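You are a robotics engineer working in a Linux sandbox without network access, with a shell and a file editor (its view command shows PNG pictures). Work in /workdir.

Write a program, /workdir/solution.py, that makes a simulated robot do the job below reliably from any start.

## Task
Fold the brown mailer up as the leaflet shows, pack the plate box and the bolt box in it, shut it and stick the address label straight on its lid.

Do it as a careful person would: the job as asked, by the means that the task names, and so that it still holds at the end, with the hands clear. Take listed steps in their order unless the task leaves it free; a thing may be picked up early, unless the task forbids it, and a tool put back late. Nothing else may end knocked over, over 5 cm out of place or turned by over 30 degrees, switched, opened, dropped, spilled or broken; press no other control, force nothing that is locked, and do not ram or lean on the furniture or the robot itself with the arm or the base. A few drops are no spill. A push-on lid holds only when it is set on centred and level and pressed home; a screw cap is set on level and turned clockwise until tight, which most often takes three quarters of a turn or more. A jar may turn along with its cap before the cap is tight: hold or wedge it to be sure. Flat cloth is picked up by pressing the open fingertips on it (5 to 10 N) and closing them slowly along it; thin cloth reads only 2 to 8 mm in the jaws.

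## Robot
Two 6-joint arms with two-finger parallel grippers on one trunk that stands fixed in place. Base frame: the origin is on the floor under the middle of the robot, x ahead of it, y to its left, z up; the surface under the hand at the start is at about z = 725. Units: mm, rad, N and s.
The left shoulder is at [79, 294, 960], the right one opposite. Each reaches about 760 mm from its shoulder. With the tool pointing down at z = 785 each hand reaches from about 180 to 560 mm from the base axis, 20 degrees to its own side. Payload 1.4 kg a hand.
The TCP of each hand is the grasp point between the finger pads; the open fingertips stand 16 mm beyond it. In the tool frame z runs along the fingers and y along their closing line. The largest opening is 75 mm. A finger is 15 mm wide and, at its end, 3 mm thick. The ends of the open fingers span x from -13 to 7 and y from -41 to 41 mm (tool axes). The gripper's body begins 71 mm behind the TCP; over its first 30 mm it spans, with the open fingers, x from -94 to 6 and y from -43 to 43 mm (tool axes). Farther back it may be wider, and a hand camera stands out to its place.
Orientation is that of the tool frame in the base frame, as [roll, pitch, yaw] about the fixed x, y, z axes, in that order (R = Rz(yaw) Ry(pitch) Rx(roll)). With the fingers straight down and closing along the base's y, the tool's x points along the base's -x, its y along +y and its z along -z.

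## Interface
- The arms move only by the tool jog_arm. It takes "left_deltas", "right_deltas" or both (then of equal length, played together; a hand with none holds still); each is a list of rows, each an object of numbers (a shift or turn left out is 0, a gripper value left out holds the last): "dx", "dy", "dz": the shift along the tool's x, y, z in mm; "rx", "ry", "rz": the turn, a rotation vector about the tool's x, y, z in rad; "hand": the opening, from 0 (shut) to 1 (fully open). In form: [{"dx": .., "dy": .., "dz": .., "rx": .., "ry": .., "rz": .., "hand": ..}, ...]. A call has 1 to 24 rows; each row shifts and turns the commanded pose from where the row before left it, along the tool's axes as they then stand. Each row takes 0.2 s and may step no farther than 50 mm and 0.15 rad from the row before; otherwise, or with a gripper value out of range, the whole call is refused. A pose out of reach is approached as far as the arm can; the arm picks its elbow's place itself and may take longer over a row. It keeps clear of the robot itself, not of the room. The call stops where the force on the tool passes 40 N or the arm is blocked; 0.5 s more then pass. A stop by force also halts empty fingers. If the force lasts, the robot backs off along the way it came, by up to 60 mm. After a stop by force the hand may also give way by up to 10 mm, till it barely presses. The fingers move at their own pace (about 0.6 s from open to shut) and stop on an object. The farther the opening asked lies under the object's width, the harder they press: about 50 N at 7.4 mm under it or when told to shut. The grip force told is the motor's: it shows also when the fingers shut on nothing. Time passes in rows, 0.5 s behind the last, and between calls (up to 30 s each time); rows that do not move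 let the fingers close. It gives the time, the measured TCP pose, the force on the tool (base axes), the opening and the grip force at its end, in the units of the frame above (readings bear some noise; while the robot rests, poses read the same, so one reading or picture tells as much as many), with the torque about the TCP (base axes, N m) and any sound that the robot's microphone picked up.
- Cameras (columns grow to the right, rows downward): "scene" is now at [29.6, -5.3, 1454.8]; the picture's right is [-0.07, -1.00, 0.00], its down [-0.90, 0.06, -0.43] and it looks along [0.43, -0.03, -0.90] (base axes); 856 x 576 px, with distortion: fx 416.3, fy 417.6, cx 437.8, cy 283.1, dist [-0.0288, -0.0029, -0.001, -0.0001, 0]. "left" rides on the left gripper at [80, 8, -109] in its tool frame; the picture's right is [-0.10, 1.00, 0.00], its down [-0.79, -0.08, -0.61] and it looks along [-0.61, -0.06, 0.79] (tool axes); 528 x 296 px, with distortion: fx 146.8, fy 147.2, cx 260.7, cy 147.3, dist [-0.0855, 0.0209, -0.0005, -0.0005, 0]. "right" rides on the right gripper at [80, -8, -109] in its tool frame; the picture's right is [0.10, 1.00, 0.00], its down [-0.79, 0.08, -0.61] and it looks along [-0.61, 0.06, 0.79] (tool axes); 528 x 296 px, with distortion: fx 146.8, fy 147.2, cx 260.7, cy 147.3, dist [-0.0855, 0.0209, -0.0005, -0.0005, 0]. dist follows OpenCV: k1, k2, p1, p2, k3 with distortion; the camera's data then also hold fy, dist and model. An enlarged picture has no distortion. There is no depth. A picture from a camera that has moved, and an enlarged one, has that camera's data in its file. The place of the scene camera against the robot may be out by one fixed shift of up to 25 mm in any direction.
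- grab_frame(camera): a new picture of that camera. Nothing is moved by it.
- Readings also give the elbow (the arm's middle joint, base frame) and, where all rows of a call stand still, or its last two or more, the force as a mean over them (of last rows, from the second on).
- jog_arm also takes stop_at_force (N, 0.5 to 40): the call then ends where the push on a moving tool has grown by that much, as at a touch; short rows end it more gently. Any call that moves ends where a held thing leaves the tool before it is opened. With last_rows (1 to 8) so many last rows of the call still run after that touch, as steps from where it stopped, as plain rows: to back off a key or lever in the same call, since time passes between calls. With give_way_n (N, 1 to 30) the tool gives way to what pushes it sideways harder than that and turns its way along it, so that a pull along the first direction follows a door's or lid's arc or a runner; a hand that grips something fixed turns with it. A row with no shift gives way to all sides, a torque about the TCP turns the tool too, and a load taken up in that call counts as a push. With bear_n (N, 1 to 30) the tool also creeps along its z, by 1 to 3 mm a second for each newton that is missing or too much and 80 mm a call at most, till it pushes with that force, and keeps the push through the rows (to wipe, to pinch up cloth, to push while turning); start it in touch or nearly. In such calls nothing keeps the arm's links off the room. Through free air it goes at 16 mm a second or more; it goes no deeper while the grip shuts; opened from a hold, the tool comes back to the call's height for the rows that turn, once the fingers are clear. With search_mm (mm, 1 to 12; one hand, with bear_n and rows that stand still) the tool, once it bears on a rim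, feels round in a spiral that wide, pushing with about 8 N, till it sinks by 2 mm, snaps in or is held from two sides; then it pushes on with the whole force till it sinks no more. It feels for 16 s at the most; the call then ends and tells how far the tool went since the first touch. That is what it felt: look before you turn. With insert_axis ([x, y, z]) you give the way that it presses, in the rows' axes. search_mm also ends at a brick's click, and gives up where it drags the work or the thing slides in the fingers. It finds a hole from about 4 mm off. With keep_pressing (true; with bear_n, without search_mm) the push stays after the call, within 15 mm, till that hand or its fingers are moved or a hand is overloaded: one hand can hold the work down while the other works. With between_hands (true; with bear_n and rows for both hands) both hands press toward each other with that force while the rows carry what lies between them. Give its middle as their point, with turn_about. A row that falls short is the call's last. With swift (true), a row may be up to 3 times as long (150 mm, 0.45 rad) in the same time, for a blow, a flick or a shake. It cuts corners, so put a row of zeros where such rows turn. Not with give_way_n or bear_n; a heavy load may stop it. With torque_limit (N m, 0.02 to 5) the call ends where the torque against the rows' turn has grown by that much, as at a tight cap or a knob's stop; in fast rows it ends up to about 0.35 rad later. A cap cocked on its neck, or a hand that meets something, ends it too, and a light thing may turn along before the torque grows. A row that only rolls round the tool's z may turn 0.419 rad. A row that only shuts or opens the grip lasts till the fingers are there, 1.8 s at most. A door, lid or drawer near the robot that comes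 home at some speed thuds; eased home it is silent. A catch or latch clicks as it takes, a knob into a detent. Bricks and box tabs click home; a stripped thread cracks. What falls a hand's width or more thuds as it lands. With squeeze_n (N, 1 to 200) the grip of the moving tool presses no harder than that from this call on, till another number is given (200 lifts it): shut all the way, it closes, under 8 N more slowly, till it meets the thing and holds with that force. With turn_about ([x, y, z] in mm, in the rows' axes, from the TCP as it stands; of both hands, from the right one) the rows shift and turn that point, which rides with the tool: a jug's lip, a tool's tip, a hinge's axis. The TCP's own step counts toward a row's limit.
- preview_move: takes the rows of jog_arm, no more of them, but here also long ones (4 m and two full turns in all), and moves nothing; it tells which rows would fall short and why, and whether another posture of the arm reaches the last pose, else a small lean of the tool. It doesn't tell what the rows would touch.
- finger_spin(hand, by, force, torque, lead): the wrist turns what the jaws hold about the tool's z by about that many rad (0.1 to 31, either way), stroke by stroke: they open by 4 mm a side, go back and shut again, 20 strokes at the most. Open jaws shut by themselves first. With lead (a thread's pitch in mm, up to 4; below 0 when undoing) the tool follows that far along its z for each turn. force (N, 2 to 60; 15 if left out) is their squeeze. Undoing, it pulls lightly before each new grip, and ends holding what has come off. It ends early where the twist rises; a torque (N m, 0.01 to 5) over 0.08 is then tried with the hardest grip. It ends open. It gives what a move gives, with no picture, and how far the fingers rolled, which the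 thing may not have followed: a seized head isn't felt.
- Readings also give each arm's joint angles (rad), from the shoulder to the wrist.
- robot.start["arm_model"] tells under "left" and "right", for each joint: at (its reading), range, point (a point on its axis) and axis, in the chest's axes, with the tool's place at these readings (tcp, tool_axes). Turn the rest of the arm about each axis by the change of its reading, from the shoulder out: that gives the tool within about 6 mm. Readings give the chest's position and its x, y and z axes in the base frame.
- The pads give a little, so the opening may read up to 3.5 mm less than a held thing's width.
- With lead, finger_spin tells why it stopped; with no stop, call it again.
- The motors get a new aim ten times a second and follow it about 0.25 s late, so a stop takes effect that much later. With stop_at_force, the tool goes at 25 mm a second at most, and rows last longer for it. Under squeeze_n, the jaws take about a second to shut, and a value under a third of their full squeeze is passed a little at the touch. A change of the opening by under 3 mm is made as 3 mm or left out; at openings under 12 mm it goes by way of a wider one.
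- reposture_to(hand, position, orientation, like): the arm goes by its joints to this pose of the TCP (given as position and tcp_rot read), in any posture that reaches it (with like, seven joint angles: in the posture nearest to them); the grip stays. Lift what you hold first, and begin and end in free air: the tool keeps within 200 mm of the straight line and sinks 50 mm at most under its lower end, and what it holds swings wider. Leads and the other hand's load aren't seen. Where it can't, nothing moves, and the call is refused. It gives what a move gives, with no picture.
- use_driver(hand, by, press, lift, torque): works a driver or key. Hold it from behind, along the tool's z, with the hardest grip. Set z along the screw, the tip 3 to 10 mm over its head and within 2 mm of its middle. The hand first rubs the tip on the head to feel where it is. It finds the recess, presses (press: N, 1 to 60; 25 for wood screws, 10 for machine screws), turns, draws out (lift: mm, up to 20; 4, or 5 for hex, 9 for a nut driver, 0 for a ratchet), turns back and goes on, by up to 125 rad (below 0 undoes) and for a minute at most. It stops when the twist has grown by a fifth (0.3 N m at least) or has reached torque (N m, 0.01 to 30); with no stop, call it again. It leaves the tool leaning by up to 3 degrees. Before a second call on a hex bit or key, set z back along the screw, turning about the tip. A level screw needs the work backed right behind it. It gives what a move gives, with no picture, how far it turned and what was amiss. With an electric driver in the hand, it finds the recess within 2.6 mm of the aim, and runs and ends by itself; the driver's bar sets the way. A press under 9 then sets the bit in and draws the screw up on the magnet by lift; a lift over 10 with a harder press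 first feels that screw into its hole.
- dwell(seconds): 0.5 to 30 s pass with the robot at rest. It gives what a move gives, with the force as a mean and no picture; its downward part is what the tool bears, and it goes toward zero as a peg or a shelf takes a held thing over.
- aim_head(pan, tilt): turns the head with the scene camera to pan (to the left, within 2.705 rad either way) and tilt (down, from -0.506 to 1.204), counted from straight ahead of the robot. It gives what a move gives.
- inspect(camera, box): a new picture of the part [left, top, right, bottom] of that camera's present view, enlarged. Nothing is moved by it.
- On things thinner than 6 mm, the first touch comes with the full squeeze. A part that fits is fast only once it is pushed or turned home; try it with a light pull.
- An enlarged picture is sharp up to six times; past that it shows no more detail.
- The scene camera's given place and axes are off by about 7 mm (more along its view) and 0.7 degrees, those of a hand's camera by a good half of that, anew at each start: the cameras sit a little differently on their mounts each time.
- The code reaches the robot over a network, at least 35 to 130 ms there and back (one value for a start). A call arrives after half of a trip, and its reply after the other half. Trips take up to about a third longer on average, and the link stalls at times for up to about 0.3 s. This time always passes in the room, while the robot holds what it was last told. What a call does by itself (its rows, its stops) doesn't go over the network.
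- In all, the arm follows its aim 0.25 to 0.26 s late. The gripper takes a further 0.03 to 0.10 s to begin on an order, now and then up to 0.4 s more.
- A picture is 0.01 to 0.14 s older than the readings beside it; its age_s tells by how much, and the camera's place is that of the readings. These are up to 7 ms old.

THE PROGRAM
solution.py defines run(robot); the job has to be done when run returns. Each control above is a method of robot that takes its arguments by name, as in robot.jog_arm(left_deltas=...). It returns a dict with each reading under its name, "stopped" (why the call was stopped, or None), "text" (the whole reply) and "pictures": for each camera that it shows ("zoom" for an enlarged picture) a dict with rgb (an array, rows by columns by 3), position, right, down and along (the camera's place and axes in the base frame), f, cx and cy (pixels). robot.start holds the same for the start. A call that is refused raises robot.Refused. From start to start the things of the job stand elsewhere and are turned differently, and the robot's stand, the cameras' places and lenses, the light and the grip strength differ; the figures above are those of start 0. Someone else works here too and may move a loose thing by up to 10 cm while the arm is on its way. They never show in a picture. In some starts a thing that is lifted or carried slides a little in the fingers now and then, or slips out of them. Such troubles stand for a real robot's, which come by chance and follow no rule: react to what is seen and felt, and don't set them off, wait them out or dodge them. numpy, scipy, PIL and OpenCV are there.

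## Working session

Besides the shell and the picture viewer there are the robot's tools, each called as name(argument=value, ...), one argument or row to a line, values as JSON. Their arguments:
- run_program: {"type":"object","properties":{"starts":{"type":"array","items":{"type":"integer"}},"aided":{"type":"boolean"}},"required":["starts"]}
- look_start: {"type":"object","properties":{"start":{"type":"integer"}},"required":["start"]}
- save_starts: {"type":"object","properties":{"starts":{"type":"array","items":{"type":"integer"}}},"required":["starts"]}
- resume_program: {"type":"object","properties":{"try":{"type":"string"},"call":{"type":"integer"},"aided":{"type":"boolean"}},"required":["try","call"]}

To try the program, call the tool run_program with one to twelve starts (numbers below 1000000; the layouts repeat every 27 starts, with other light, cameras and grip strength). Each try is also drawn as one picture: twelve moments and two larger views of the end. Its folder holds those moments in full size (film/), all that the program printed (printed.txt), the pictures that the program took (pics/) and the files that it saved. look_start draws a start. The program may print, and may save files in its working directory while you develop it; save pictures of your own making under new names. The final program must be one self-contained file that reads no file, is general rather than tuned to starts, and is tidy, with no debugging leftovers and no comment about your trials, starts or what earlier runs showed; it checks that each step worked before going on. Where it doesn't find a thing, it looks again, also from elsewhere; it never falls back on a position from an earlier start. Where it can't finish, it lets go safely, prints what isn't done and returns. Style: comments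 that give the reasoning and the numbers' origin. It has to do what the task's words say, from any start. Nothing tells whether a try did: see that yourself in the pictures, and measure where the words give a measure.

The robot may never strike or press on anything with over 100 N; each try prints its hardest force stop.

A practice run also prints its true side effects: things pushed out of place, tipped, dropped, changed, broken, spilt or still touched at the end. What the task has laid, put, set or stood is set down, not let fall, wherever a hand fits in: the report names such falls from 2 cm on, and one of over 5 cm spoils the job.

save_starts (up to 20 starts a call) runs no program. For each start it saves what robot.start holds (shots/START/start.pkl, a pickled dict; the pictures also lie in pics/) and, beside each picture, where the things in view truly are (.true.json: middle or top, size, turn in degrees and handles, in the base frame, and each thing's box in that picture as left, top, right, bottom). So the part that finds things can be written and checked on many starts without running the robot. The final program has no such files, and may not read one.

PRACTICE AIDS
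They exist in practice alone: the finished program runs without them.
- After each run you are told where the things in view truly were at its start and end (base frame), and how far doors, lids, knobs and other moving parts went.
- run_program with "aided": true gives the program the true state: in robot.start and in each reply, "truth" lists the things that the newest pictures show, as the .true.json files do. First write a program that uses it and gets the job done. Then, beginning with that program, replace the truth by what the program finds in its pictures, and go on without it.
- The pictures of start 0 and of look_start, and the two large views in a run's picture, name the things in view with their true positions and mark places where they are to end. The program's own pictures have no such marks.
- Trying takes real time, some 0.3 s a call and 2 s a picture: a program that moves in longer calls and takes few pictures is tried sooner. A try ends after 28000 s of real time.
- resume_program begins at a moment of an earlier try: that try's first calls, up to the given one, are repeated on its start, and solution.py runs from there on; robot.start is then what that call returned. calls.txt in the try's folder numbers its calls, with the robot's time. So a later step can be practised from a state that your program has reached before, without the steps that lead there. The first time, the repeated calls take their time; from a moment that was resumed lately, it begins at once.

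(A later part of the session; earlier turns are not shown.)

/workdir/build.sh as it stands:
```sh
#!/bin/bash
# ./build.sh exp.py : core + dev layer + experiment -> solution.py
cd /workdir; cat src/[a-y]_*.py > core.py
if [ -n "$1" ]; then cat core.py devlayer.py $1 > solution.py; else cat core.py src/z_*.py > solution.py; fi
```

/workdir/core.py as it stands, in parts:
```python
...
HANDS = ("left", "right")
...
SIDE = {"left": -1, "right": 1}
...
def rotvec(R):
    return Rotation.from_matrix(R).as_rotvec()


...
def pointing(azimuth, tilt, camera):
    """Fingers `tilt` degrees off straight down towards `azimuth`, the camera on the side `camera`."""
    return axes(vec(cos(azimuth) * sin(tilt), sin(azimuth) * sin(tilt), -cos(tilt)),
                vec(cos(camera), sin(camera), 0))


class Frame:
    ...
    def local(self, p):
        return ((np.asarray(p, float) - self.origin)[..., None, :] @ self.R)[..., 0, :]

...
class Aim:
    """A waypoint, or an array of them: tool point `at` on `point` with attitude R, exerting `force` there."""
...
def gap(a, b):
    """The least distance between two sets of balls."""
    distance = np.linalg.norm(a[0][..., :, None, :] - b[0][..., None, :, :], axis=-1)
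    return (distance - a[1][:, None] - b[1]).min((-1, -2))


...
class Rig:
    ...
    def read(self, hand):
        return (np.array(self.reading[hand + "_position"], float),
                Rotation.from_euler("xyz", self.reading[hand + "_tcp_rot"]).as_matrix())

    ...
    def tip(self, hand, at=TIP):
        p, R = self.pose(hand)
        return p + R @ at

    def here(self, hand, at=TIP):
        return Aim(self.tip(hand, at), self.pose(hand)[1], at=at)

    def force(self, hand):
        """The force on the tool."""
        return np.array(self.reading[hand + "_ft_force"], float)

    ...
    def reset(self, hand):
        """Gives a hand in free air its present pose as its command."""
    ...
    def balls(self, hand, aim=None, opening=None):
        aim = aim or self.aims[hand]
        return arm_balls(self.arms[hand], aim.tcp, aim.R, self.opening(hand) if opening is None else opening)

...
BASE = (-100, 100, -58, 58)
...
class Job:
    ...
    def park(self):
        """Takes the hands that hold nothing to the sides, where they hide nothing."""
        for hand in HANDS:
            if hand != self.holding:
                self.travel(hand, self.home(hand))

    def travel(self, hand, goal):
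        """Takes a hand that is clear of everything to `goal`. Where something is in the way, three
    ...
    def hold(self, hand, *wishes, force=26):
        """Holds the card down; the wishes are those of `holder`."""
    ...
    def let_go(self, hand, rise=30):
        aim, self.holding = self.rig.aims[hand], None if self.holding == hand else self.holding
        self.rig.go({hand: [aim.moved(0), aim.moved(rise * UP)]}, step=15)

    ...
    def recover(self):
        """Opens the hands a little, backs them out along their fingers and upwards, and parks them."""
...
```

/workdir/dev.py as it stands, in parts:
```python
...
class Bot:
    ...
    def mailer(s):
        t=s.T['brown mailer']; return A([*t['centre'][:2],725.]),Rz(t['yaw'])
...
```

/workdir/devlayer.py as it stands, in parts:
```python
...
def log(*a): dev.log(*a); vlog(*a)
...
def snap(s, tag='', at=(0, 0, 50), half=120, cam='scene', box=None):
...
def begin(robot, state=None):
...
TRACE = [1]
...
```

```bash
cd /workdir; sed -n '/^class SideRoll/,/^def front_grip/p' src/g_moves.py; W=150 ./V 115_start22 '^== 883' 34; echo; W=150 X="let_go|look|holder|true|SNAP" ./V 115_start25 '^== .*left side wall' 16
```

```text
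class SideRoll:
    """One finger lifts the pried side and bends its inner wall over; then the other finger backs the outer
    wall, and the hand shuts on both. Last, the palm presses the tabs into their slots."""

    def __init__(self, hand, first=0, bent=0):
        """`first` and `bent` are the angles that outer and inner wall have kept from an earlier go."""
        self.hand, self.root = hand, crease(f"{hand} outer", {}, y=29)
        self.entry = [self.finger(self.root.at(0, r, -z), 48, 0) for r, z in ((150, 40), (141, 6), (120, 6))]
        self.lift = [self.pushing(up, max(np.interp(up, (0, 25), (24, 40)), bent + 4), 50, 1.8, OPEN if first > 15 else np.interp(up, (35, 75), (0, OPEN)), 51, np.interp(up, (0, 35), (12, 1)))
                     for up in np.linspace(max(first, 4), 84, 12)]
        self.bend = [self.pushing(87, over, attack, 3, OPEN, lean=lean) for over, attack, lean in ((46, 52, 33), (58, 57, 38), (70, 62, 43), (82, 66, 48)) if over > bent + 4]
        self.close = [self.closing(over) for over in (88, 100, 110, 120, 130, 142, 155, 168) if over > min(bent, 115)]
        if bent > 80:
            # A push on so bent an inner wall would bend it on, not raise the outer one.
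            R = self.root.astride(62, AWAY, 48)
            self.lift = [Aim(self.root.at(up, 48, 2), R, OPEN, 3.5 * self.root.normal(up), fingertip(R, self.root.flat)) for up in np.linspace(min(first, 80), 88, 8)]
        if first > 15:
            self.entry = [self.lift[0].moved(15 * self.root.flat - back * self.lift[0].R[:, 2]) for back in (50, 0)]
        shut = Aim(self.root.at(90, 17, -3.2), self.close[-1].R, 0, at=self.close[-1].at * (1, 0, 1))
        self.palm = shut.tcp + shut.R @ PALM
        rolled = [Aim(self.palm, self.attitude(roll), 20, -24 * UP, PALM) for roll in (0, 22)]
        self.work = {hand: self.entry + (self.lift + self.bend + self.close)[::2] + rolled}
        self.stand = {OTHER[hand]: [mirrored(OTHER[hand], -59, -25, CARD, 90, 12, -90, 62, 22)]}
        # The back ear lies under the lid's wing, which leaves the hand about one way to fold it.
        self.ear = {hand: [mirrored(hand, -149, 68, 25, 0, 52, -84), mirrored(hand, -64, 48, 25, 49, 52, -35)]}

    def attitude(self, roll):
        return self.root.astride(90 + roll, AWAY, 48)

    def shape(self, up, over):
        """The side's creases with its outer wall at `up` and its inner wall bent by `over` against that."""
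        top = np.interp(over, (0, 40, 125, 180), (0, 10, 10, 60))
        return {f"{self.hand} outer": up, f"{self.hand} top": top, f"{self.hand} inner": over - top}

    def finger(self, point, attack, opening, force=None, lean=30):
        R = self.root.astride(attack, AWAY, lean)
        return Aim(point, R, opening, force, fingertip(R, self.root.normal(attack), opening))

    def on_wall(self, up, over, radius, behind=1.0):
        return outside(self.shape(up, over), f"{self.hand} inner", SIDE[self.hand] * (177.4 + radius), 29, behind)

    def pushing(self, up, over, attack, force, opening, radius=50, behind=1.0, lean=30):
        point, normal = self.on_wall(up, over, radius, behind)
        return self.finger(point, attack, opening, force * normal, lean)

    def closing(self, over):
        """The outer fingertip on the outer wall, with the inner one where it bends the inner wall to `over`."""
        attack, point = np.interp(over, (90, 135, 160), (66, 84, 90)), self.on_wall(88, over, np.interp(over, (85, 140), (51, 43)))[0]
        opening = ((self.root.at(88, 42, CARD / 2) - point) @ self.root.flat) / sin(attack) - 1
        inner = self.finger(point, attack, opening, lean=48)
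        at = fingertip(inner.R, self.root.flat, opening)
        return Aim(inner.tcp + inner.R @ at, inner.R, opening, np.interp(over, (110, 170), (-4, 0)) * UP, at)


def front_grip():
== 883s left side wall locked
 holder right free 9 apart 23 at [88 -10 3] z [-2 0 -10] x [10 -0 -2]
 approach 0.74
895 hold r[-1 2 12] 
897 hold r[-1 1 21] 
 look share 0.86 moved [-0 -1] -0.1
 true/seen | err [-5 -1] -0.6
900 close_side l e[-5 23 7] F[-3 1 -0] w0/42 r[-2 1 20] | Linner=19
902 track l e[6 13 10] F[-2 1 -2] w0/42 r[-1 4 22] | Linner=34 Louter=28 Ltop=9
903 track l e[6 4 7] F[-1 1 0] w37/0 r[-0 3 22] | Louter=53
905 track l e[0 2 2] F[-3 2 0] w75/0 r[-1 2 20] | Linner=24 Ltop=5
906 track l e[-8 5 -5] F[-4 -1 5] w75/0 r[-1 2 22] | Linner=19 Louter=57 Ltop=1
908 track l e[-25 18 -4] F[-5 4 6] w75/1 r[-1 2 22] | Linner=44 Louter=38 Ltop=14
909 close_side l e[-44 17 2] F[-9 -2 8] w56/3 r[-1 2 21] | Linner=50
910 close_side l e[-15 3 -6] F[-2 -2 2] w56/0 r[-2 2 24] | Linner=117 Louter=26 Ltop=25
910 close_side l e[-8 -2 -9] F[-1 -0 2] w53/0 r[-3 2 22] | Linner=126
911 close_side l e[-5 -2 -10] F[1 1 1] w53/0 r[-2 2 23] | Ltop=21
912 close_side l e[-5 -3 -12] F[1 0 -1] w53/0 r[-2 2 22] | Louter=21
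913 close_side l e[-7 -2 -8] F[-1 -1 1] w48/0 r[-1 2 21] | Ltop=19
914 close_side l e[-6 -1 -6] F[-1 -0 1] w43/0 r[-1 2 23] 
915 close_side l e[-3 3 -2] F[-1 -0 0] w38/0 r[-1 2 23] | Louter=24
916 close_side l e[-2 3 -1] F[-0 -0 1] w38/0 r[-2 2 22] | Linner=127
916 close_side l e[-1 3 -0] F[-0 -1 2] w38/0 r[-1 2 22] 
918 close_side l e[4 13 9] F[-0 0 1] w17/0 r[-2 2 22] | Linner=133 Louter=25
919 latch_side l e[-7 -4 -13] F[-0 -0 1] w13/0 r[-2 3 22] | Linner=148 Louter=17
921 latch_side l e[4 4 -6] F[-1 -1 6] w4/11 r[-1 2 22] | back=80 Lbe=95 Lfe=96 Linner=119 Ltop=13 M[431 78 726]-76
923 latch_side l e[4 1 -5] F[-1 -5 15] w5/11 r[-2 2 22] | back=82 Lbe=96 Linner=121
924 latch_side l e[4 6 -4] F[1 -1 18] w5/8 r[-1 1 23] | back=78 front=81 Lfe=98 Linner=102 Ltop=11
926 latch_side l e[3 10 -5] F[1 -0 16] w4/9 r[-2 3 22] | back=73 front=87 Linner=83 Louter=20
927 latch_side l e[4 12 -0] F[0 -0 20] w4/9 r[-2 4 22] 
 BLOCKED the left side wall is not locked: the side wall is not between the fingers
931 recover l e[4 7 2] F[1 0 -2] w18/0 r[-2 2 22] | front=74 Lbe=93 Lfe=88
935 recover r e[ 3 -7 -12] F[1 0 1] w75/0 
 look share 0.78 moved [4 4] -3.4

== 775s left side wall locked
 approach 0.75
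791 hold r e[5 -2 -0] F[2 -0 9] w61/0 
793 hold r e[4 -0 -1] F[0 1 20] w61/0 
796 close_side l e[-4 -2 -3] F[-2 -1 -1] w0/35 r e[4 -0 -1] F[-1 1 20] w61/0 
798 track l e[2 -1 -0] F[-1 1 -1] w0/35 r e[2 -1 -1] F[2 -0 20] w61/0 | Linner=31 Louter=25 Ltop=9
799 track l e[2 -1 1] F[-0 -0 0] w37/0 r e[2 -1 -1] F[1 -0 20] w61/0 | Louter=54
801 track l e[3 -2 1] F[-0 0 1] w75/0 r e[2 -1 -1] F[1 -1 20] w61/0 | Louter=83
802 track l e[4 -5 -3] F[-1 1 2] w75/1 r e[2 -0 -1] F[0 1 20] w61/0 | Lbe=93 Lfe=92 Linner=40 Louter=91 Ltop=13
803 track l e[-1 -3 -4] F[-1 -0 3] w75/0 r e[3 -0 -1] F[-0 0 20] w61/0 | Lbe=98 Lfe=94 Linner=60
804 close_side l e[-3 -11 -10] F[-0 -1 2] w56/0 r e[4 -0 -2] F[-1 0 20] w61/0 | Linner=82
805 close_side l e[-3 -13 -13] F[-0 -0 1] w56/0 r e[4 -1 -2] F[0 0 20] w61/0 
806 close_side l e[-4 -13 -12] F[-0 1 2] w53/0 r e[4 -1 -2] F[-2 1 20] w61/0 | Lbe=94 Lfe=93 Linner=91
807 close_side l e[-4 -12 -9] F[-0 -2 3] w48/0 r e[4 -1 -2] F[-1 1 20] w61/0 | Lbe=91 Linner=98
808 close_side l e[-1 -12 -7] F[-0 -0 3] w43/0 r e[4 -1 -2] F[-1 1 20] w61/0 | Linner=106 Ltop=12
808 close_side l e[-0 -11 -8] F[1 -0 3] w43/0 r e[4 -0 -2] F[-1 1 20] w61/0 
```

```bash
cd /workdir; awk '/^== 883/{f=1} f' runs/115_start22/verbose.txt | head -9 | cut -c1-200; grep -n " 89[0-9]\.\| 90[01]\." runs/115_start22/calls.txt | cut -c1-150; ls runs/115_start22/pics | wc -l; ls runs/115_start22/pics | tail -3; ls runs/115_start22
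```

```text
== 883s left side wall locked
 travel left attempt 0 lack 0 need 20
887s travel:1471 l e[3 15 8] F[0 1 1] w0/41 
 holder right free 9 apart 23 at [88 -10 3] z [-2 0 -10] x [10 -0 -2]
 travel right attempt 0 lack 0 need 15
892s travel:1471 r e[7 -6 -6] F[2 -2 -0] w62/0 
 approach 0.74
895s hold:1525 r e[5 -4 -1] F[-1 2 12] w62/0 
897s hold:1525 r e[-1 -2 -3] F[-1 1 21] w62/0 
417:417 892.5 s jog_arm
418:418 892.5 s grab_frame
419:419 895.0 s jog_arm
420:420 897.4 s jog_arm
421:421 897.5 s inspect
422:422 899.8 s jog_arm
216
586_scene.png
587_zoom.json
587_zoom.png
back_wall_has_sunk.pkl
back_wall_stand.pkl
calls.txt
film
film.png
front_wall_come_off_th.pkl
front_wall_stand.pkl
left_back_ear_folded_i.pkl
left_front_ear_folded_.pkl
left_side_come_off_the.pkl
left_side_wall_locked.pkl
lid_come_off_the_table.pkl
log.txt
look01.pkl
look02.pkl
look03.pkl
look04.pkl
look05.pkl
look06.pkl
look07.pkl
look08.pkl
look09.pkl
look10.pkl
look11.pkl
look12.pkl
look13.pkl
look14.pkl
look15.pkl
look16.pkl
look17.pkl
look18.pkl
look19.pkl
look20.pkl
look21.pkl
look22.pkl
look23.pkl
look24.pkl
marks.txt
pics
printed.txt
right_side_come_off_th.pkl
solution.py
strip0.jpg
strip1.jpg
verbose.txt
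```

```bash
cd /workdir; grep -E "travel:.* l e|stopped" runs/115_start22/verbose.txt | sed -E 's/travel:[0-9]+ //; s/ F\[[^]]*\] w[0-9/]+//g; s/ r e.*//' | cut -c1-40 | tr '\n' ' '; echo; for s in 17 19 3; do echo $s; grep -E "travel:|stopped" runs/115_start$s/verbose.txt | sed -E 's/travel:[0-9]+ //; s/ F\[[^]]*\] w[0-9/]+//g; s/stopped in row//' | awk '$1+0>950' | cut -c1-34 | tr '\n' ' '; echo; done
```

```text
18s l e[-1 1 1] | M[382 -15 726]-69 22s l e[-0 2 1]  28s l e[1 1 2]  32s l e[1 1 -1]  37s l e[1 1 1]  41s l e[0 1 1]  46s l e[0 0 -3]  50s l e[0 2 2]  55s l e[0 -0 -2]  62s l e[2 2 -1]  128s l e[-1 -1 2]  150s l e[0 2 -0]  165s l e[-0 1 2] 208s l e[1 -1 -4]  229s l e[-1 -2 2]  249s l e[1 2 -1]  257s l e[-2 -0 2]  266s l e[-1 -0 -1] 311s l e[1 3 1]  335s l e[-0 -0 1] 381s l e[3 -1 -2]  408s l e[-1 -0 2] 442s stopped in row 9 (right hand): the   BLOCKED the front wall does not come of 451s l e[4 1 2]  470s l e[4 9 4]  504s l e[5 3 2]  528s l e[5 12 14]  552s l e[5 2 2]  561s l e[2 13 0]  570s l e[0 -0 -1] 624s l e[5 -1 0]  639s l e[4 9 12]  663s l e[4 2 2]  680s l e[0 9 -2]  709s l e[2 13 -2]  745s l e[6 -0 0] | back=78 762s l e[2 14 -1]  786s l e[4 -0 -1] | back=75 804s l e[2 10 12] 828s l e[6 2 2] 834s l e[2 11 -3] 856s l e[6 -1 -0] 861s l e[5 2 16] 874s l e[5 2 3] 887s l e[3 15 8]  938s l e[5 -1 0]  952s l e[4 13 6]  998s l e[7 -2 0] | back=69 1007s l e[4 15 11]  1056s l e[7 -1 1]  1066s l e[5 15 11]  1120s l e[7 -1 -0]  
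17
1026s heard: click, click  5 (left 1035s l e[2 2 2] | back=87 1040s r e[-1 1 2]  1046s l e[-4 -3 -3]  1053s r e[2 -2 -2]  1096s  6 (left hand): the held thi 1107s  5 (left hand): the arm was  1116s l e[2 7 12]  1121s r e[-5 2 7]  1128s l e[-9 -5 -5]  1136s r e[8 -4 -7]  1184s  5 (left hand): the arm was  1193s l e[2 6 13]  1197s r e[-6 2 6] | Lwing=18 1204s l e[-11 -3 -5]  1212s r e[8 -3 -7]  1252s  5 (left hand): the held thi 1263s  5 (left hand): the arm was  1273s l e[2 9 14]  1278s r e[-4 3 3]  
19
990s r e[-2 -0 -13]  1001s l e[6 5 0] r e[2 2 -7]  1025s l e[6 6 1] r e[-1 2 -8]  1030s l e[6 6 1] r e[ 3 5 -10]  1052s l e[6 5 1] r e[-2 1 -12]  1057s l e[6 5 1] r e[2 4 -7]  1076s  4 (right hand): the held th 1081s  4 (right hand): the held th 1102s  6 (right hand): the held th 1116s l e[-1 5 3] | back=89 front= 1124s r e[-2 -2 -10] | M[408 -133  1149s  5 (right hand): the force o 1153s l e[0 1 0]  1157s r e[-3 -0 -4]  1162s r e[5 -5 -7]  1171s l e[-2 -2 5]  1197s  3 (right hand): the force o 1209s l e[2 3 7] | lid=-1 M[394 -1 1212s r e[-3 1 -4]  1218s r e[2 -5 -6]  1227s l e[-9 -3 37] | Lwing=8 M[41 1238s l e[4 1 6] | back=89 1241s r e[-4 1 -3]  
3
955s r e[2 3 3]  992s l e[0 -1 -4] | back=78 996s r e[1 2 -1]  1008s r e[4 1 2]  1018s l e[-4 -5 1] r e[1 -2 -3]  1041s l e[-1 -2 -0] r e[1 -2 -3]  1048s l e[-0 -1 1] r e[1 -2 -3]  1071s l e[1 -6 -3] r e[1 -2 -3]  1076s l e[-2 -6 -1] r e[1 -2 -3]  1088s l e[2 1 -1] r e[1 -2 -3]  1096s l e[-2 -5 -1] r e[1 -2 -3]  1110s l e[1 -4 -5] r e[1 -1 -3]  1119s r e[-0 2 -1]  1123s l e[-4 -2 -0]  1129s r e[3 1 3]  1184s  6 (left hand): the arm was  1193s l e[3 3 11]  1197s r e[2 1 -0]  1202s l e[-4 -6 -1]  1209s r e[3 -6 -4]  1231s  9 (left hand): the held thi 1258s r e[-5 4 5] | back=88 lid=0  1278s l e[7 2 0] r e[5 2 -5]  1304s l e[7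 1 0] r e[-6 -0 1]  1311s l e[7 1 0] r e[4 2 -5]  1335s l e[6 1 0] r e[-2 -1 1]  1341s l e[6 1 0] r e[7 1 -3]  1361s  4 (right hand): the held th 1366s  5 (right hand): the held th 1385s  4 (right hand): the held th 1398s l e[3 -0 -0] | Rinner=89 Rto 1417s r e[0 7 -4]  1422s l e[-2 -2 7]  1428s l e[2 -1 3]  1433s l e[-1 -2 2]  1446s l e[-3 -13 -13]  1452s l e[-2 -6 1]  1459s l e[2 -1 -0]  1469s l e[0 -4 4]  1482s l e[-5 -14 -13]  1497s l e[1 1 3]  1520s r e[-0 1 -1]  1543s r e[7 9 -3]  1547s l e[1 -3 -2]  1552s l e[2 -4 8]  
```

```bash
cd /workdir; grep -hE "^==|holder|arranged" runs/115_start22/log.txt | sed -n '7,16p' | cut -c1-140; cat runs/115_start22/marks.txt | tr '\n' ' '; grep -E "^[0-9]+ 4(3[0-9]|4[0-9])\." runs/115_start22/calls.txt | tr '\n' ';'; sed -n '/^class Arm/,/^def hand_balls/p;/^LINKS/,$p' src/a_base.py
```

```text
== 316s front wall come off th
   arranged [401.  29.] -75 worth [15. 12.]
   holder right free 51 apart 20 at [43.  0.  3.] z [-4.  0. -9.] x [-9.  0.  4.]
== 386s front wall come off th RETRY
   arranged [400.  29.] -75 worth [14. 12.]
   holder right free 44 apart 20 at [43.  0.  3.] z [-4.  0. -9.] x [-9.  0.  4.]
== 456s front wall stand
   arranged [400.  29.] -75 worth [-127.   23.]
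   holder left free 29 apart 28 at [-31.  25.   3.] z [ -0.  -0. -10.] x [ -0. -10.   0.]
== 508s lid come off the table
left_side_come_off_the 74 right_side_come_off_th 120 front_wall_come_off_th 167 front_wall_stand 228 lid_come_off_the_table 252 back_wall_stand 299 left_back_ear_folded_i 378 left_front_ear_folded_ 394 back_wall_has_sunk 405 left_side_wall_locked 415 219 430.7 s jog_arm;220 433.1 s jog_arm;221 433.9 s jog_arm;222 439.6 s jog_arm;223 442.0 s jog_arm;224 444.9 s jog_arm;225 447.4 s jog_arm;class Arm:
    """Kinematics of one arm, with its link lengths taken from robot.start["arm_model"]."""

    JOINTS = [0, 1, 3, 4, 5, 6]       # the third of the seven readings is no joint and stays 0
    # N m per rad: the torque read over how far each joint stays behind its command.
    # The links bend by another 6 % of that, which only the hand's camera shows.
    STIFFNESS = vec(80, 80, 80, 10, 10, 10) / 1.06

    # What the calibration may find, as standard deviations: offsets of the six joints (degrees), a shift
    # of the whole arm (mm), and the hand camera's shift (mm) and turn (degrees) on its mount.
    SLACK = vec(1, 1, 1, 4, 4, 4, 10, 10, 10, 3, 3, 3, 0.4, 0.4, 0.4)

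    def __init__(self, model, chest):
        self.errors = np.zeros(len(self.SLACK))
        self.load = np.zeros((0, 4))       # balls that fill what the hand carries
        pick = lambda key: np.array(model[key], float)[self.JOINTS]
        self.rest, self.range = pick("at"), pick("range")
        self.points, self.axes = pick("point") + chest, unit(pick("axis"))
        self.crosses = np.cross(np.eye(3), self.axes[:, None])
        self.tcp = np.array(model["tcp"]) + chest
        u, _, v = np.linalg.svd(np.array(model["tool_axes"]).T)
        self.R = u @ v
        # With all joints at zero the arm stands upright, which lays its lengths bare.
        p, R, pts, axs = self.chain(np.zeros(6))
        self.sign = -np.sign(axs[0, 2])
        self.foot, self.shoulder = pts[0], pts[1]
        self.upper = np.linalg.norm(pts[2] - pts[1])
        fore = pts[3] - pts[2]
        self.fore, self.crank = np.linalg.norm(fore), np.arctan2(fore[0], fore[2])
        wrist = vec(pts[5, 0], pts[4, 1], pts[4, 2])
        self.neck, self.wrist = np.linalg.norm(wrist - pts[3]), R.T @ (wrist - p)

    def chain(self, q):
        """TCP poses and the joints' points and axes, for joint angles of any leading shape."""
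        R, t, pts, axs = np.eye(3) + 0 * q[..., :1, None], 0 * q[..., :3], [], []
        for i, (point, axis, cross) in enumerate(zip(self.points, self.axes, self.crosses)):
            pts.append(R @ point + t)
            axs.append(R @ axis)
            angle = q[..., i, None, None] - self.rest[i]
            R = R + R @ (np.sin(angle) * cross + (1 - np.cos(angle)) * (cross @ cross))
            t = pts[-1] - R @ point
        return R @ self.tcp + t, R @ self.R, np.stack(pts, -2), np.stack(axs, -2)

    def solve(self, p, R, true=True):
        """Joint readings for true (or read) TCP poses of any leading shape, their least distance from a
        limit (negative if out of reach), and the places of shoulder, elbow, wrist pitch joint and wrist."""
        dot = lambda a, b: (a * b).sum(-1)
        offsets, shift = np.radians(self.errors[:6]) * true, self.errors[6:9] * true
        wrist = p - shift + R @ self.wrist
        azimuth = np.arctan2(wrist[..., 1] - self.foot[1], wrist[..., 0] - self.foot[0])
        out = np.stack([np.cos(azimuth), np.sin(azimuth), 0 * azimuth], -1)
        across = np.cross(UP, out)
        z, x = R[..., 2], R[..., 0]
        pitch = np.arctan2(dot(z, out), z[..., 2]) % (2 * np.pi)
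        neck = np.sin(pitch)[..., None] * out + np.cos(pitch)[..., None] * UP
        joint = wrist - self.neck * neck
        shoulder = vec(*self.foot[:2], self.shoulder[2]) + (self.shoulder[0] - self.foot[0]) * out
        r, h = dot(joint - shoulder, out), (joint - shoulder)[..., 2]
        bend = (r * r + h * h - self.upper ** 2 - self.fore ** 2) / (2 * self.upper * self.fore)
        gamma = np.arccos(np.clip(bend, -1, 1))
        q2 = np.arctan2(r, h) - np.arctan2(self.fore * np.sin(gamma), self.upper + self.fore * np.cos(gamma))
        q3 = gamma - self.crank
        x0 = np.cos(pitch)[..., None] * out - np.sin(pitch)[..., None] * UP
        q = np.stack([-self.sign * azimuth, q2, q3, pitch - q2 - q3,
                      np.arccos(np.clip(-self.sign * dot(z, across), -1, 1)),
                      -self.sign * np.arctan2(dot(np.cross(x0, x), z), dot(x0, x))], -1) - offsets
        margin = np.minimum(q - self.range[:, 0], self.range[:, 1] - q).min(-1)
        # A nearly stretched elbow counts as a limit too: there the arm cannot push along itself.
        margin = np.minimum(margin, 3 * (0.94 - bend))
        elbow = shoulder + self.upper * (np.sin(q2)[..., None] * out + np.cos(q2)[..., None] * UP)
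        return q, margin, np.stack([shoulder, elbow, joint, wrist], -2) + shift

    def place(self, q, errors=None):
        """The true pose at these joint readings."""
        errors = self.errors if errors is None else errors
        p, R = self.chain(q + np.radians(errors[:6]))[:2]
        return p + errors[6:9], R

    def true(self, p, R, errors=None):
        """The true pose for a pose as it is read."""
        q = self.solve(p, R, False)[0]
        (p0, R0), (p1, R1) = self.chain(q)[:2], self.place(q, errors)
        return p + p1 - p0, R1 @ R0.T @ R

    def command(self, aim):
        """The pose to command so that the soft joints, once bent, give the aim's pose and force."""
        q = self.solve(aim.tcp, aim.R)[0]
        p0, R0, pts, axs = self.chain(q + np.radians(self.errors[:6]))
        levers = np.cross(axs, (aim.point - self.errors[6:9])[..., None, :] - pts)
        p1, R1 = self.chain(q + (levers * aim.force[..., None, :]).sum(-1) / 1000 / self.STIFFNESS)[:2]
        return aim.tcp + p1 - p0 - self.errors[6:9], R1 @ np.swapaxes(R0, -1, -2) @ aim.R


def hand_balls(opening):
LINKS = 11       # so many of an arm's balls, the last, fill the wrist's motor and the links


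def arm_balls(arm, p, R, opening):
    """Centres (leading shape of p, ball, 3) and radii of the balls that fill a whole arm."""
    hand = np.vstack([hand_balls(opening), arm.load])
    joints = arm.solve(p, R)[2]
    t = np.linspace(0.2, 1, 5)[:, None]
    links = [joints[..., i, None, :] * (1 - t) + joints[..., i + 1, None, :] * t for i in (0, 1)]
    shoulder, elbow, joint, wrist = np.moveaxis(joints, -2, 0)
    motor = wrist + 65 * unit(np.cross(wrist - joint, np.cross(elbow - shoulder, joint - elbow)))
    centres = p[..., None, :] + hand[:, :3] @ np.swapaxes(R, -1, -2)
    return np.concatenate([centres, motor[..., None, :]] + links, -2), np.r_[hand[:, 3], 35, np.full(10, 42.0)]


def gap(a, b):
    """The least distance between two sets of balls."""
    distance = np.linalg.norm(a[0][..., :, None, :] - b[0][..., None, :, :], axis=-1)
    return (distance - a[1][:, None] - b[1]).min((-1, -2))
```

```bash
cd /workdir; cat > exp.py <<'EOF'
@guarded
def run(robot):
    job = begin(robot, '/workdir/runs/115_start22/front_wall_come_off_th.pkl'); TRACE[0] = 0
    rig = job.rig
    rig.commanded = {h: rig.read(h) for h in HANDS}; rig.aims = {h: rig.here(h) for h in HANDS}; job.holding = 'right'
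    job.snap('after stop', at=(0, 0, 120), half=200)
    job.snap('r', cam='right'); job.snap('l', cam='left')
    log('gap', gap(rig.balls('left', rig.here('left')), rig.balls('right', rig.here('right'))))
    for h in HANDS: log(h, rig.reading[h + '_joint angles'], job.mailer.local(rig.tip(h)))
    r = robot.preview_move(left_deltas=[{'dz': -10}]); log(r['text'][:600], list(r))
    rig.adrift = False
    job.recover()
    e = lambda: log(*[f"{h} {rig.read(h)[0] - rig.commanded[h][0]} {np.degrees(rotvec(rig.read(h)[1] @ rig.commanded[h][1].T)) * 10}" for h in HANDS], rig.reading['time_s'])
    e()
    for h in HANDS:
        before = rig.read(h); rig.reset(h); log('reset moved', (rig.read(h)[0] - before[0]) * 10, rig.reading['text'][:100]); e()
    for h in HANDS: job.travel(h, Aim(job.mailer(SIDE[h] * 150, 0, 100), pointing(0, 20, 180), 0))
    e(); job.park(); e()
    job.hold('right', BASE, lambda x, y: abs(x - 60))
    log(rig.force('right')); e()
    rig.reset('left'); e(); log(rig.force('right'))
    job.travel('left', Aim(job.mailer(-200, 0, 100), pointing(0, 20, 180), 0)); e(); log(rig.force('right'))
    job.let_go('right'); job.park(); e()
EOF
./build.sh exp.py
```

```text
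(no output)
```

resume_program(
  try="115_start22",
  call=223,
  aided=true,
)

```text
start 22: the program ran to its end; ended at 490 s after 24 calls; force stops 1, the hardest at 40 N; side effects: none; picture: runs/116_start22/film.png
truly, at the start (base frame, mm): brown mailer middle [382.0, -15.0, 726.0], turned -69.0 degrees; plate box middle [450.0, 444.0, 735.0], turned 128.0 degrees; brown mailer inside top [386.0, -14.0, 728.0], turned -69.0 degrees; bolt box middle [610.0, 383.0, 734.0], turned 145.0 degrees; address label middle [369.0, -329.0, 800.0], turned -83.0 degrees; brown mailer front wall middle [295.0, -48.0, 726.0], turned to 0.0 degrees (shut 90.0, open 0.0); brown mailer right front ear middle [343.0, -172.0, 726.0], turned to -0.0 degrees (shut 90.0, open 0.0); brown mailer right outer wall middle [432.0, -146.0, 726.0], turned to 0.0 degrees (shut 90.0, open 0.0); brown mailer right wall top middle [444.0, -179.0, 726.0], turned to 0.0 degrees (shut 90.0, open 0.0); brown mailer right inner wall middle [456.0, -211.0, 726.0], turned to 0.0 degrees (shut 90.0, open 0.0); brown mailer back wall middle [469.0, 18.0, 726.0], turned to -0.0 degrees (shut 90.0, open 0.0); brown mailer right back ear middle [515.0, -107.0, 726.0], turned to 0.0 degrees (shut 90.0, open 0.0); brown mailer left front ear middle [249.0, 76.0, 726.0], turned to -0.0 degrees (shut 90.0, open 0.0); brown mailer left outer wall middle [332.0, 115.0, 726.0], turned to 0.0 degrees (shut 90.0, open 0.0); label feeder middle [414.0, -324.0, 762.0], turned -83.0 degrees; brown mailer left wall top middle [320.0, 148.0, 726.0], turned to 0.0 degrees (shut 90.0, open 0.0)
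truly, at the end (base frame, mm): brown mailer middle [407.0, 30.0, 727.0], turned -75.0 degrees; plate box middle [450.0, 444.0, 735.0], turned 128.0 degrees; brown mailer inside top [411.0, 31.0, 728.0], turned -75.0 degrees; bolt box middle [610.0, 383.0, 734.0], turned 145.0 degrees; address label middle [369.0, -329.0, 800.0], turned -83.0 degrees; label feeder middle [414.0, -324.0, 762.0], turned -83.0 degrees; brown mailer left inner wall middle [354.0, 231.0, 735.0], turned to 16.4 degrees (shut 90.0, open 0.0); brown mailer left wall top middle [362.0, 199.0, 727.0], turned to 0.1 degrees (shut 90.0, open 0.0); brown mailer left outer wall middle [371.0, 165.0, 727.0], turned to 0.0 degrees (shut 90.0, open 0.0); brown mailer left front ear middle [286.0, 135.0, 737.0], turned to 0.0 degrees (shut 90.0, open 0.0); brown mailer right inner wall middle [460.0, -172.0, 735.0], turned to 14.0 degrees (shut 90.0, open 0.0); brown mailer left back ear middle [462.0, 181.0, 727.0], turned to 0.0 degrees (shut 90.0, open 0.0); brown mailer right front ear middle [354.0, -121.0, 737.0], turned to -0.0 degrees (shut 90.0, open 0.0); brown mailer right wall top middle [452.0, -139.0, 727.0], turned to 0.1 degrees (shut 90.0, open 0.0); brown mailer right outer wall middle [443.0, -106.0, 727.0], turned to 0.3 degrees (shut 90.0, open 0.0); brown mailer left lid wing middle [555.0, 193.0, 727.0], turned to 0.0 degrees (shut 90.0, open 0.0)
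truly, parts that move: brown mailer front wall turns from 90 (shut) to 0 (open) degrees: 0 at the start, 0 to 36.8 on the way, 20.7 at the end; brown mailer right front ear turns from 90 (shut) to 0 (open) degrees: -0 at the start, -0 to -0 on the way, -0 at the end; brown mailer right outer wall turns from 90 (shut) to 0 (open) degrees: 0 at the start, -0.1 to 0.3 on the way, 0.3 at the end; brown mailer right wall top turns from 90 (shut) to 0 (open) degrees: 0 at the start, -0.1 to 11 on the way, 0.1 at the end; brown mailer right inner wall turns from 90 (shut) to 0 (open) degrees: 0 at the start, -0.4 to 39.3 on the way, 14 at the end; brown mailer back wall turns from 90 (shut) to 0 (open) degrees: -0 at the start, -0 to -0 on the way, -0 at the end; brown mailer right back ear turns from 90 (shut) to 0 (open) degrees: 0 at the start, 0 to 0 on the way, 0 at the end; brown mailer left front ear turns from 90 (shut) to 0 (open) degrees: -0 at the start, -0 to -0 on the way, 0 at the end
```

```bash
cd /workdir; cut -c1-420 runs/116_start22/log.txt
```

```text
SNAP 0 442s after stop: Linner=16 Rinner=14 front=21 | [407.0, 30.0, 727.0] yaw -75 tilt 0
SNAP 1 442s r: Linner=16 Rinner=14 front=21 | [407.0, 30.0, 727.0] yaw -75 tilt 0
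SNAP 2 442s l: Linner=16 Rinner=14 front=21 | [407.0, 30.0, 727.0] yaw -75 tilt 0
gap 36.96625091201564
left [0.408, 0.826, 0.0, 1.78, 0.668, 0.628, -0.747] [-47. -91.  29.]
right [0.428, 0.883, 0.0, 1.669, 0.435, 1.105, 1.735] [44.  2.  9.]
every row is in reach ['stopped', 'text', 'every row is in reach', 'truth', 'pictures']
   travel left attempt 0 lack 0 need 20
   travel right attempt 0 lack 0 need 20
left [ 1. -4.  1.] [ 16. -46. -13.] right [0. 5. 7.] [-19.   2.   1.] 456.2
reset moved [ 1. -2.  0.] time_s: 456.9
left_position: [306.6, 392.0, 971.1]
left_tcp_rot: [-3.127, 0.26, 3.087]
left_ft_force
left [ 0. -0.  0.] [-1.  0. -1.] right [-0.  4.  7.] [-19.   2.   1.] 456.9
reset moved [ 2.  4. -1.] time_s: 457.7
left_position: [306.6, 392.0, 971.1]
left_tcp_rot: [-3.129, 0.26, 3.088]
left_ft_force
left [ 0. -0.  0.] [ 0. -0. -1.] right [ 0.  0. -0.] [1. 0. 0.] 457.7
   travel left attempt 0 lack 0 need 20
   travel right attempt 0 lack 0 need 20
left [ 1. -1.  3.] [-1. -1. -2.] right [-2. -2.  1.] [-0.  2. -0.] 463.9
   travel left attempt 0 lack 0 need 20
   travel right attempt 0 lack 0 need 20
left [-0. -0. -3.] [ 2.  3. -1.] right [ 2. -1. -1.] [-1.  0.  1.] 470.0
   holder right free 111 apart 350 at [ 59. -50.   3.] z [ -0.  -0. -10.] x [ -0. -10.   0.]
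   travel right attempt 0 lack 0 need 20
   approach 0.64
[-1. -2. 25.]
left [ 0. -0. -2.] [ 2.  3. -1.] right [16. 24. 61.] [ 50. -15.   2.] 478.5
left [ 0. -0. -0.] [1. 1. 0.] right [16. 24. 61.] [ 50. -15.   2.] 479.3
[-0. -1. 25.]
   travel left attempt 0 lack 0 need 20
left [2. 0. 3.] [-1. -3. -1.] right [16. 24. 61.] [ 50. -15.   2.] 481.6
[ 1. -1. 25.]
   travel left attempt 0 lack 0 need 20
   travel right attempt 0 lack 0 need 20
left [ 0. -1. -3.] [ 2.  3. -1.] right [ 2. -0. -0.] [-2. -2.  1.] 490.4
END real 37s cpu 2s sim 490s calls 23
```

View /workdir/runs/116_start22/strip0.jpg

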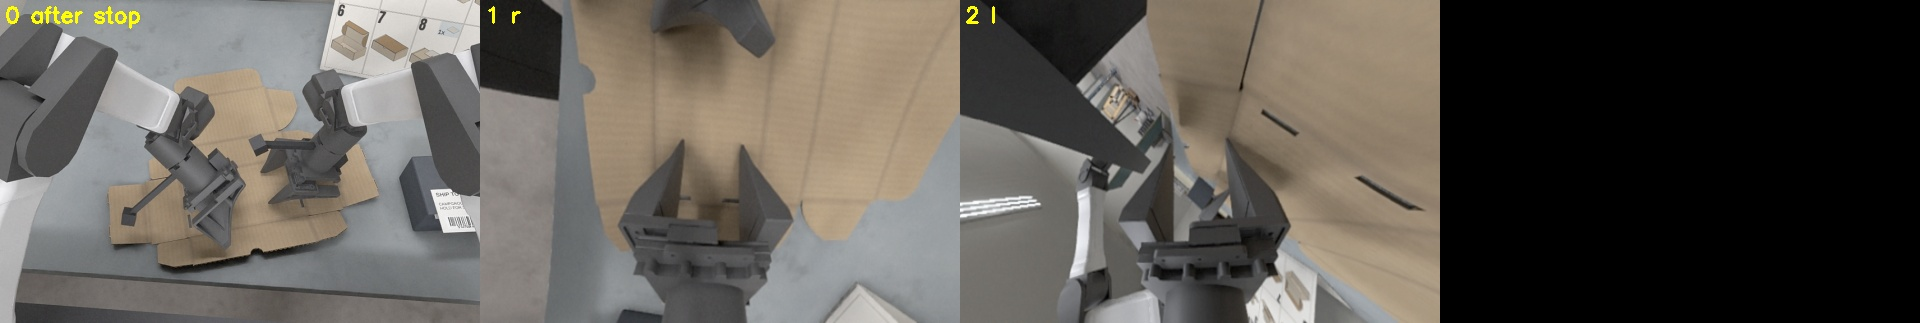

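```bash
cd /workdir; for s in 3 10 25; do echo "--- $s"; awk '/== .*plate box packed/{f=1} f' runs/115_start$s/verbose.txt | grep -E "^==|M\[|approach|search|BLOCKED|true/seen|look share|sight|block" | sed -E 's/ [lr] e\[.*\|/ |/' | cut -c1-120 | head -22; done; grep -h "heard" runs/115_*/log.txt runs/107_*/log.txt | cut -c1-40 | tr '\n' ';'
```

```text
--- 3
== 1402s plate box packed
1410s release:1954 | back=89 front=89 M[450 62 743]-101
1412s let_go:1530 | M[448 55 726]-101
 sight plate box [350 295 735] 13.1 share 1.00 local [-203 -159 10] -63.8
 approach 0.27
 search 0.76 [452 54 725] 259
 approach 0.77
 BLOCKED the plate box is not packed: the mailer has been moved
 look share 0.85 moved [0 -1] 0.0
 true/seen Linner=87/97! Ltop=92/82! Rtop=93/82! | err [3 -1] 0.1
== 1459s plate box packed RETRY
 approach 0.79
 look share 0.83 moved [0 0] 0.0
 true/seen Linner=87/97! Ltop=92/82! Rtop=93/82! | err [3 -2] 0.1
 sight plate box [482 59 738] 79.6 share 1.00 local [-11 30 13] 0.5
== 1497s bolt box packed
 approach 0.76
1532s drag:1711 | Rtop=92 M[410 56 726]-59
 look share 0.78 moved [10 8] -1.0
 true/seen Rinner=87/97! Rtop=92/82! | err [2 -0] -0.0
--- 10
== 1098s plate box packed
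1108s release:1954 | M[411 108 755]-88
1110s let_go:1530 | M[411 97 726]-89
 approach 0.37
 search 0.74 [405 105 725] -88
 approach 0.79
 BLOCKED the plate box is not packed: the mailer has been moved
 look share 0.80 moved [1 -0] -0.2
 true/seen | err [-6 7] 0.5
== 1151s plate box packed RETRY
 approach 0.73
 BLOCKED the plate box is not packed: the box is not between the fingers
 look share 0.80 moved [0 0] 0.0
 true/seen | err [-6 7] 0.5
 sight plate box [331 370 735] 1.6 share 1.00 local [-268 -67 10] -89.9
== 1185s plate box packed RETRY
 approach 0.70
 look share 0.81 moved [0 2] 0.0
 true/seen | err [-6 7] 0.5
 sight plate box [439 115 738] -89.0 share 1.00 local [-10 33 13] -0.6
== 1229s bolt box packed
 approach 0.73
--- 25
== 1033s plate box packed
1042s release:1954 | M[418 96 744]-97
1044s let_go:1530 | M[416 87 726]-97
 approach 0.28
 search 0.78 [418 88 725] -97
 approach 0.82
 BLOCKED the plate box is not packed: the mailer has been moved
 look share 0.80 moved [1 -1] -0.1
 true/seen | err [1 0] 0.4
== 1100s plate box packed RETRY
 approach 0.83
 look share 0.82 moved [0 1] -0.0
 true/seen | err [2 -0] 0.3
 sight plate box [449 91 738] 82.3 share 1.00 local [-8 31 13] -1.0
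== 1155s bolt box packed
 approach 0.80
1190s drag:1711 | front=91 M[412 77 726]-60
 look share 0.77 moved [1 -3] -1.4
 true/seen | err [1 1] 0.6
 approach 0.76
 look share 0.77 moved [0 -0] 0.5
 true/seen | err [2 0] 0.1
946s heard: click, click;1079s heard: click, click;1026s heard: click, click stopped in row;982s heard: click, click;1100s heard: click, click;876s heard: click, click;1015s heard: click, click;1247s heard: click, click;1384s heard: click, click;1002s heard: click, click;953s heard: click, click;878s heard: click, click;1012s heard: click, click stopped in row;846s heard: click, click;978s heard: click, click;
```

```bash
cd /workdir; cat src/p_pack.py
```

```text
    # ------------------------------------------------------------ packing

    def remember(self, name, block):
        """Notes where a thing is. What lies in or on the mailer is in nothing's way."""
        self.blocks[name] = block
        self.things.pop(name, None)
        if not self.contains(block):
            self.things[name] = block.points()
            if name == "label":
                self.things["feeder"] = Block(block(0, FEEDER_BEHIND, -FEEDER[2] / 2), block.R, FEEDER).points()

    def contains(self, block):
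        return (np.abs(self.mailer.local(block.centre)[:2]) < (100, 60)).all()

    def sight(self, names):
        """Looks for the named things with the scene camera. Gives those that it does not show."""
        missing, card = [], Card(self.mailer, self.angles)
        view = self.view("scene", hidden_by=card) if names else None
        for name in names:
            block = locate_thing(view, name, self.table + FEEDER[2] * (name == "label"))
            if block is None:
                missing.append(name)
                continue
            if self.contains(block):
                # There it lies on the mailer's floor or lid, and so elsewhere on the same line of sight.
                z = self.table + (LABEL_SPOT[2] if name == "label" else CARD + block.size[2] / 2)
                block = Block(view.on_level(view.project(block.centre), z)[0], block.R, block.size)
            block, matched, _ = fit_block(self.view("scene", block.points(), card), name, block, (5, 5, 0, 0, 0, 3), (6, 4, 3, 2, 2))
            if name not in self.blocks or np.linalg.norm(block.centre - self.blocks[name].centre) > 4:
                self.note(f"sight {name} {block.centre} {block.yaw:.1f} share {matched:.2f} local {self.mailer.local(block.centre)} {wrap(2 * (block.yaw - self.mailer.yaw)) / 2:.1f}")
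            self.remember(name, block)
        return missing

    def survey(self, names):
        """Finds the named things, moving the arms out of the camera's way as need be."""
        for aside in (400, 120, 560):
            for hand in {"right" if name == "label" else "left" for name in names} - {self.holding}:
                self.travel(hand, self.home(hand, aside))
            names = self.sight(names)
            if not names:
                return
        raise GiveUp(f"the {names[0]} is not to be seen")

    def shove(self, name, shift):
        """Draws a box along by a fingertip on its top."""
        block = self.blocks[name]
        cloud, top = self.things.pop(name, None), block(0, 0, block.size[2] / 2)
        tree, parts = self.obstacles(), np.linspace(0, 1, int(np.linalg.norm(shift) / 25) + 2)
        way = lambda R, parts: [Aim(top + part * shift, R, 0, at=fingertip(R, UP, -2)) for part in parts]

        def room(R):
            aims = way(R, (0, 1))
            aims += [aims[0].moved(45 * UP), aims[1].moved(30 * UP)]
            return min(100 * self.reach("left", aims), self.clearance("left", aims, tree).min() + 8, 20) - 15 * R[2, 2]
        aims = way(max(ATTITUDES[ATTITUDES[:, 2, 2] < -0.6], key=room), parts)
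        self.note(f"shove {name} {shift} room {room(aims[0].R):.0f}")
        if cloud is not None:
            self.things[name] = cloud
        self.travel("left", aims[0].moved(45 * UP))
        self.draw({"left": aims})
        self.remember(name, Block(block.centre + shift, block.R, block.size))

    def fetch(self, name):
        """Draws a box that cannot be gripped where it lies to a free place, about 400 mm from the arm's foot."""
        cloud, centre = self.things.pop(name), self.blocks[name].centre
        tree, self.things[name] = self.obstacles(), cloud

        def worth(shift):
            free = [min(tree.query(cloud[::3] + part * shift)[0].min(), 60) for part in (0.1, 0.3, 0.5, 0.7, 1)]
            off = abs(np.linalg.norm((centre + shift - self.rig.arms["left"].foot)[:2]) - 400)
            return 10 * min(*free, 15) + 2 * free[-1] - off - 5 * max(self.edge + 15 - cloud[:, 0].min() - shift[0], 0)
        self.shove(name, max((length * vec(cos(a), sin(a), 0) for length in (50, 90, 130) for a in range(0, 360, 20)), key=worth))

    def choose_grip(self, name):
        """The left hand's grip (an aim in the box's own axes) and the box's turn in the mailer that leave
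        most room, and the room that the grip has on the table."""
        block, best, cloud = self.blocks[name], (-np.inf,), self.things.pop(name)
        tree, way = self.obstacles(), lowering(name)
        for lean, end, along in itertools.product(range(-40, 41, 10), (0, 180), (-20, -10, 0, 10, 20)):
            grip = box_grip(name, lean, end, along)
            picks = [grip.placed(block).moved(up * UP) for up in (0, 60)]
            room = min(self.clearance("left", picks, tree, table=False).min(), 100 * self.reach("left", picks))
            for flip in (0, 180):
                puts = [grip.placed(Block(place.centre, place.R @ yawed(flip), place.size)).moved(0, block.size[1] + 4) for place in way]
                rooms = room, self.room("left", puts, ("lid", "tuck", "left wing", "right wing")), 4 * self.room("left", puts, PANELS) + 20
                score = sum(min(r, 25) + 4 * min(r - 10, 0) for r in rooms) - 0.2 * abs(along) - 0.15 * abs(lean)
                if score > best[0]:
                    best = score, grip, yawed(flip), room, rooms, (lean, end, along, flip)
        self.note("grip", name, best[5], np.array(best[4]))
        self.things[name] = cloud
        return best[1:4]

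    def pick(self, name):
        """Grips the box where it lies. Gives it as a block in the tool's frame, and its turn in the mailer."""
        rig, fetched = self.rig, 0
        for _ in range(6):
            self.survey([name])
            if self.contains(self.blocks[name]):
                raise Blocked(f"the {name} is in the mailer")
            block, (grip, flip, room) = self.blocks[name], self.choose_grip(name)
            if room < 8 - 4 * fetched:
                self.fetch(name)
                fetched += 1
                continue
            self.travel("left", grip.placed(block).moved(50 * UP))
            mend = rig.settle("left", grip.placed(block).moved(50 * UP))
            view = self.view("left")
            seen, matched, _ = fit_block(view, name, block, (8, 8, 0, 0, 0, 4))
            self.note(f"hover {(seen.centre - block.centre) * 10} {seen.yaw - block.yaw:.1f} share {matched:.2f}")
            self.seen_block(view, seen)
            # Otherwise it has been moved since the scene camera saw it.
            if matched > 0.7:
                break
        else:
            raise Blocked(f"the {name} cannot be gripped")
        rig.go({"left": [mend(grip.placed(seen).moved(up * UP)) for up in (20, 0)]}, step=10)
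        rig.go({"left": [rig.aims["left"].moved(0, 0)] * 6}, squeeze_n=20)
        self.trace("gripped", "left")
        p, R = rig.pose("left")
        held = Block((seen.centre - p) @ R * (1, 0, 1), grip.R.T, seen.size)
        self.check_grip(held)
        del self.things[name]
        return held, flip

    def check_grip(self, held):
        # The pads give, so the opening reads up to 3.5 mm less than the box's width (task sheet).
        if abs(self.rig.opening("left") - held.size[1] + 1) > 5:
            raise Blocked("the box is not between the fingers")

    def put_in(self, name, held, flip):
        rig, way = self.rig, lowering(name)
        carrying = lambda place: Aim(place.centre, place.R @ flip @ held.R.T, 0, at=held.centre)
        rig.go({"left": rig.aims["left"].moved(30 * UP)}, step=10)
        self.check_grip(held)
        self.carry("left", held, carrying(way[0]).moved(15 * UP))
        self.check_grip(held)
        # It may have slid and turned between the fingers.
        p, R = rig.pose("left")
        view = self.view("left")
        seen, matched, _ = fit_block(view, name, Block(p + R @ held.centre, R @ held.R, held.size), (12, 1, 4, 1, 6, 1), (20, 12, 8, 5, 3, 2, 2))
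        self.note(f"held {held.centre * 10} {(seen.centre - p) @ R * 10} {np.degrees(rotvec(held.R.T @ R.T @ seen.R))} share {matched:.2f}")
        self.seen_block(view, seen)
        if matched > 0.7:
            held = Block((held.centre + ((seen.centre - p) @ R - held.centre) * 0.8) * (1, 0, 1), R.T @ seen.R, held.size)
        aims = [carrying(place).placed(self.mailer) for place in way]
        mend = rig.settle("left", aims[1])
        rig.go({"left": [mend(aim) for aim in aims[2:]]}, step=5)
        self.check_grip(held)
        self.trace(f"down {self.mailer.local(rig.tip('left', held.centre))}", "left")
        rig.go({"left": [rig.aims["left"].moved(0, held.size[1] + 6)] * 3}, squeeze_n=200)
        last = rig.aims["left"]
        rig.go({"left": [last.moved(25 * last.R @ held.R[:, 2]), mend(aims[0]).moved(0, last.opening)]}, step=10)
        self.packed.add(name)

    def pack(self, name):
        rig, way = self.rig, lowering(name)
        self.arrange(*[{"left": [box_grip(name, lean, end, 0).placed(place) for place in way[::2]]} for lean in (-20, 0, 20) for end in (0, 180)])
        if self.contains(self.blocks[name]):
            self.hold_front()
            self.shove(name, self.mailer(way[-1].centre * (1, 1.2, 0)) - self.blocks[name](0, 0, 0) * (1 - UP) - self.table * UP)
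            self.packed.add(name)
            return
        self.release()
        held, flip = self.pick(name)
        origin = rig.aims["left"]
        try:
            self.put_in(name, held, flip)
        except Blocked:
            # A box that is still in the hand goes back to where it lay.
            if abs(rig.opening("left") - held.size[1] + 1) < 4:
                rig.go({"left": rig.here("left").moved(50 * UP)}, step=10)
                self.carry("left", held, origin.moved(30 * UP).placed(self.mailer.inverse()))
                rig.go({"left": origin}, step=8)
            raise

    def stowed(self, name):
        """Whether the box lies in the mailer, clear of where wings, tuck and second box have to go."""
        if self.sight([name]) or self.dry:
            # The walls may hide it; then it counts that it was let go inside.
            return name in self.packed
        points = self.mailer.local(self.blocks[name].points())
        return np.abs(points[:, 0]).max() < 94 and points[:, 1].max() < 66 and points[:, 1].min() > (5 if name == "plate box" else -54)

    def carry(self, hand, held, goal):
        self.rig.arms[hand].load = np.array([(*p, 5) for p in held.points(20)])
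        try:
            self.approach(hand, goal)
        finally:
            self.rig.arms[hand].load = np.zeros((0, 4))

    def seen_block(self, view, block):
        pass
```

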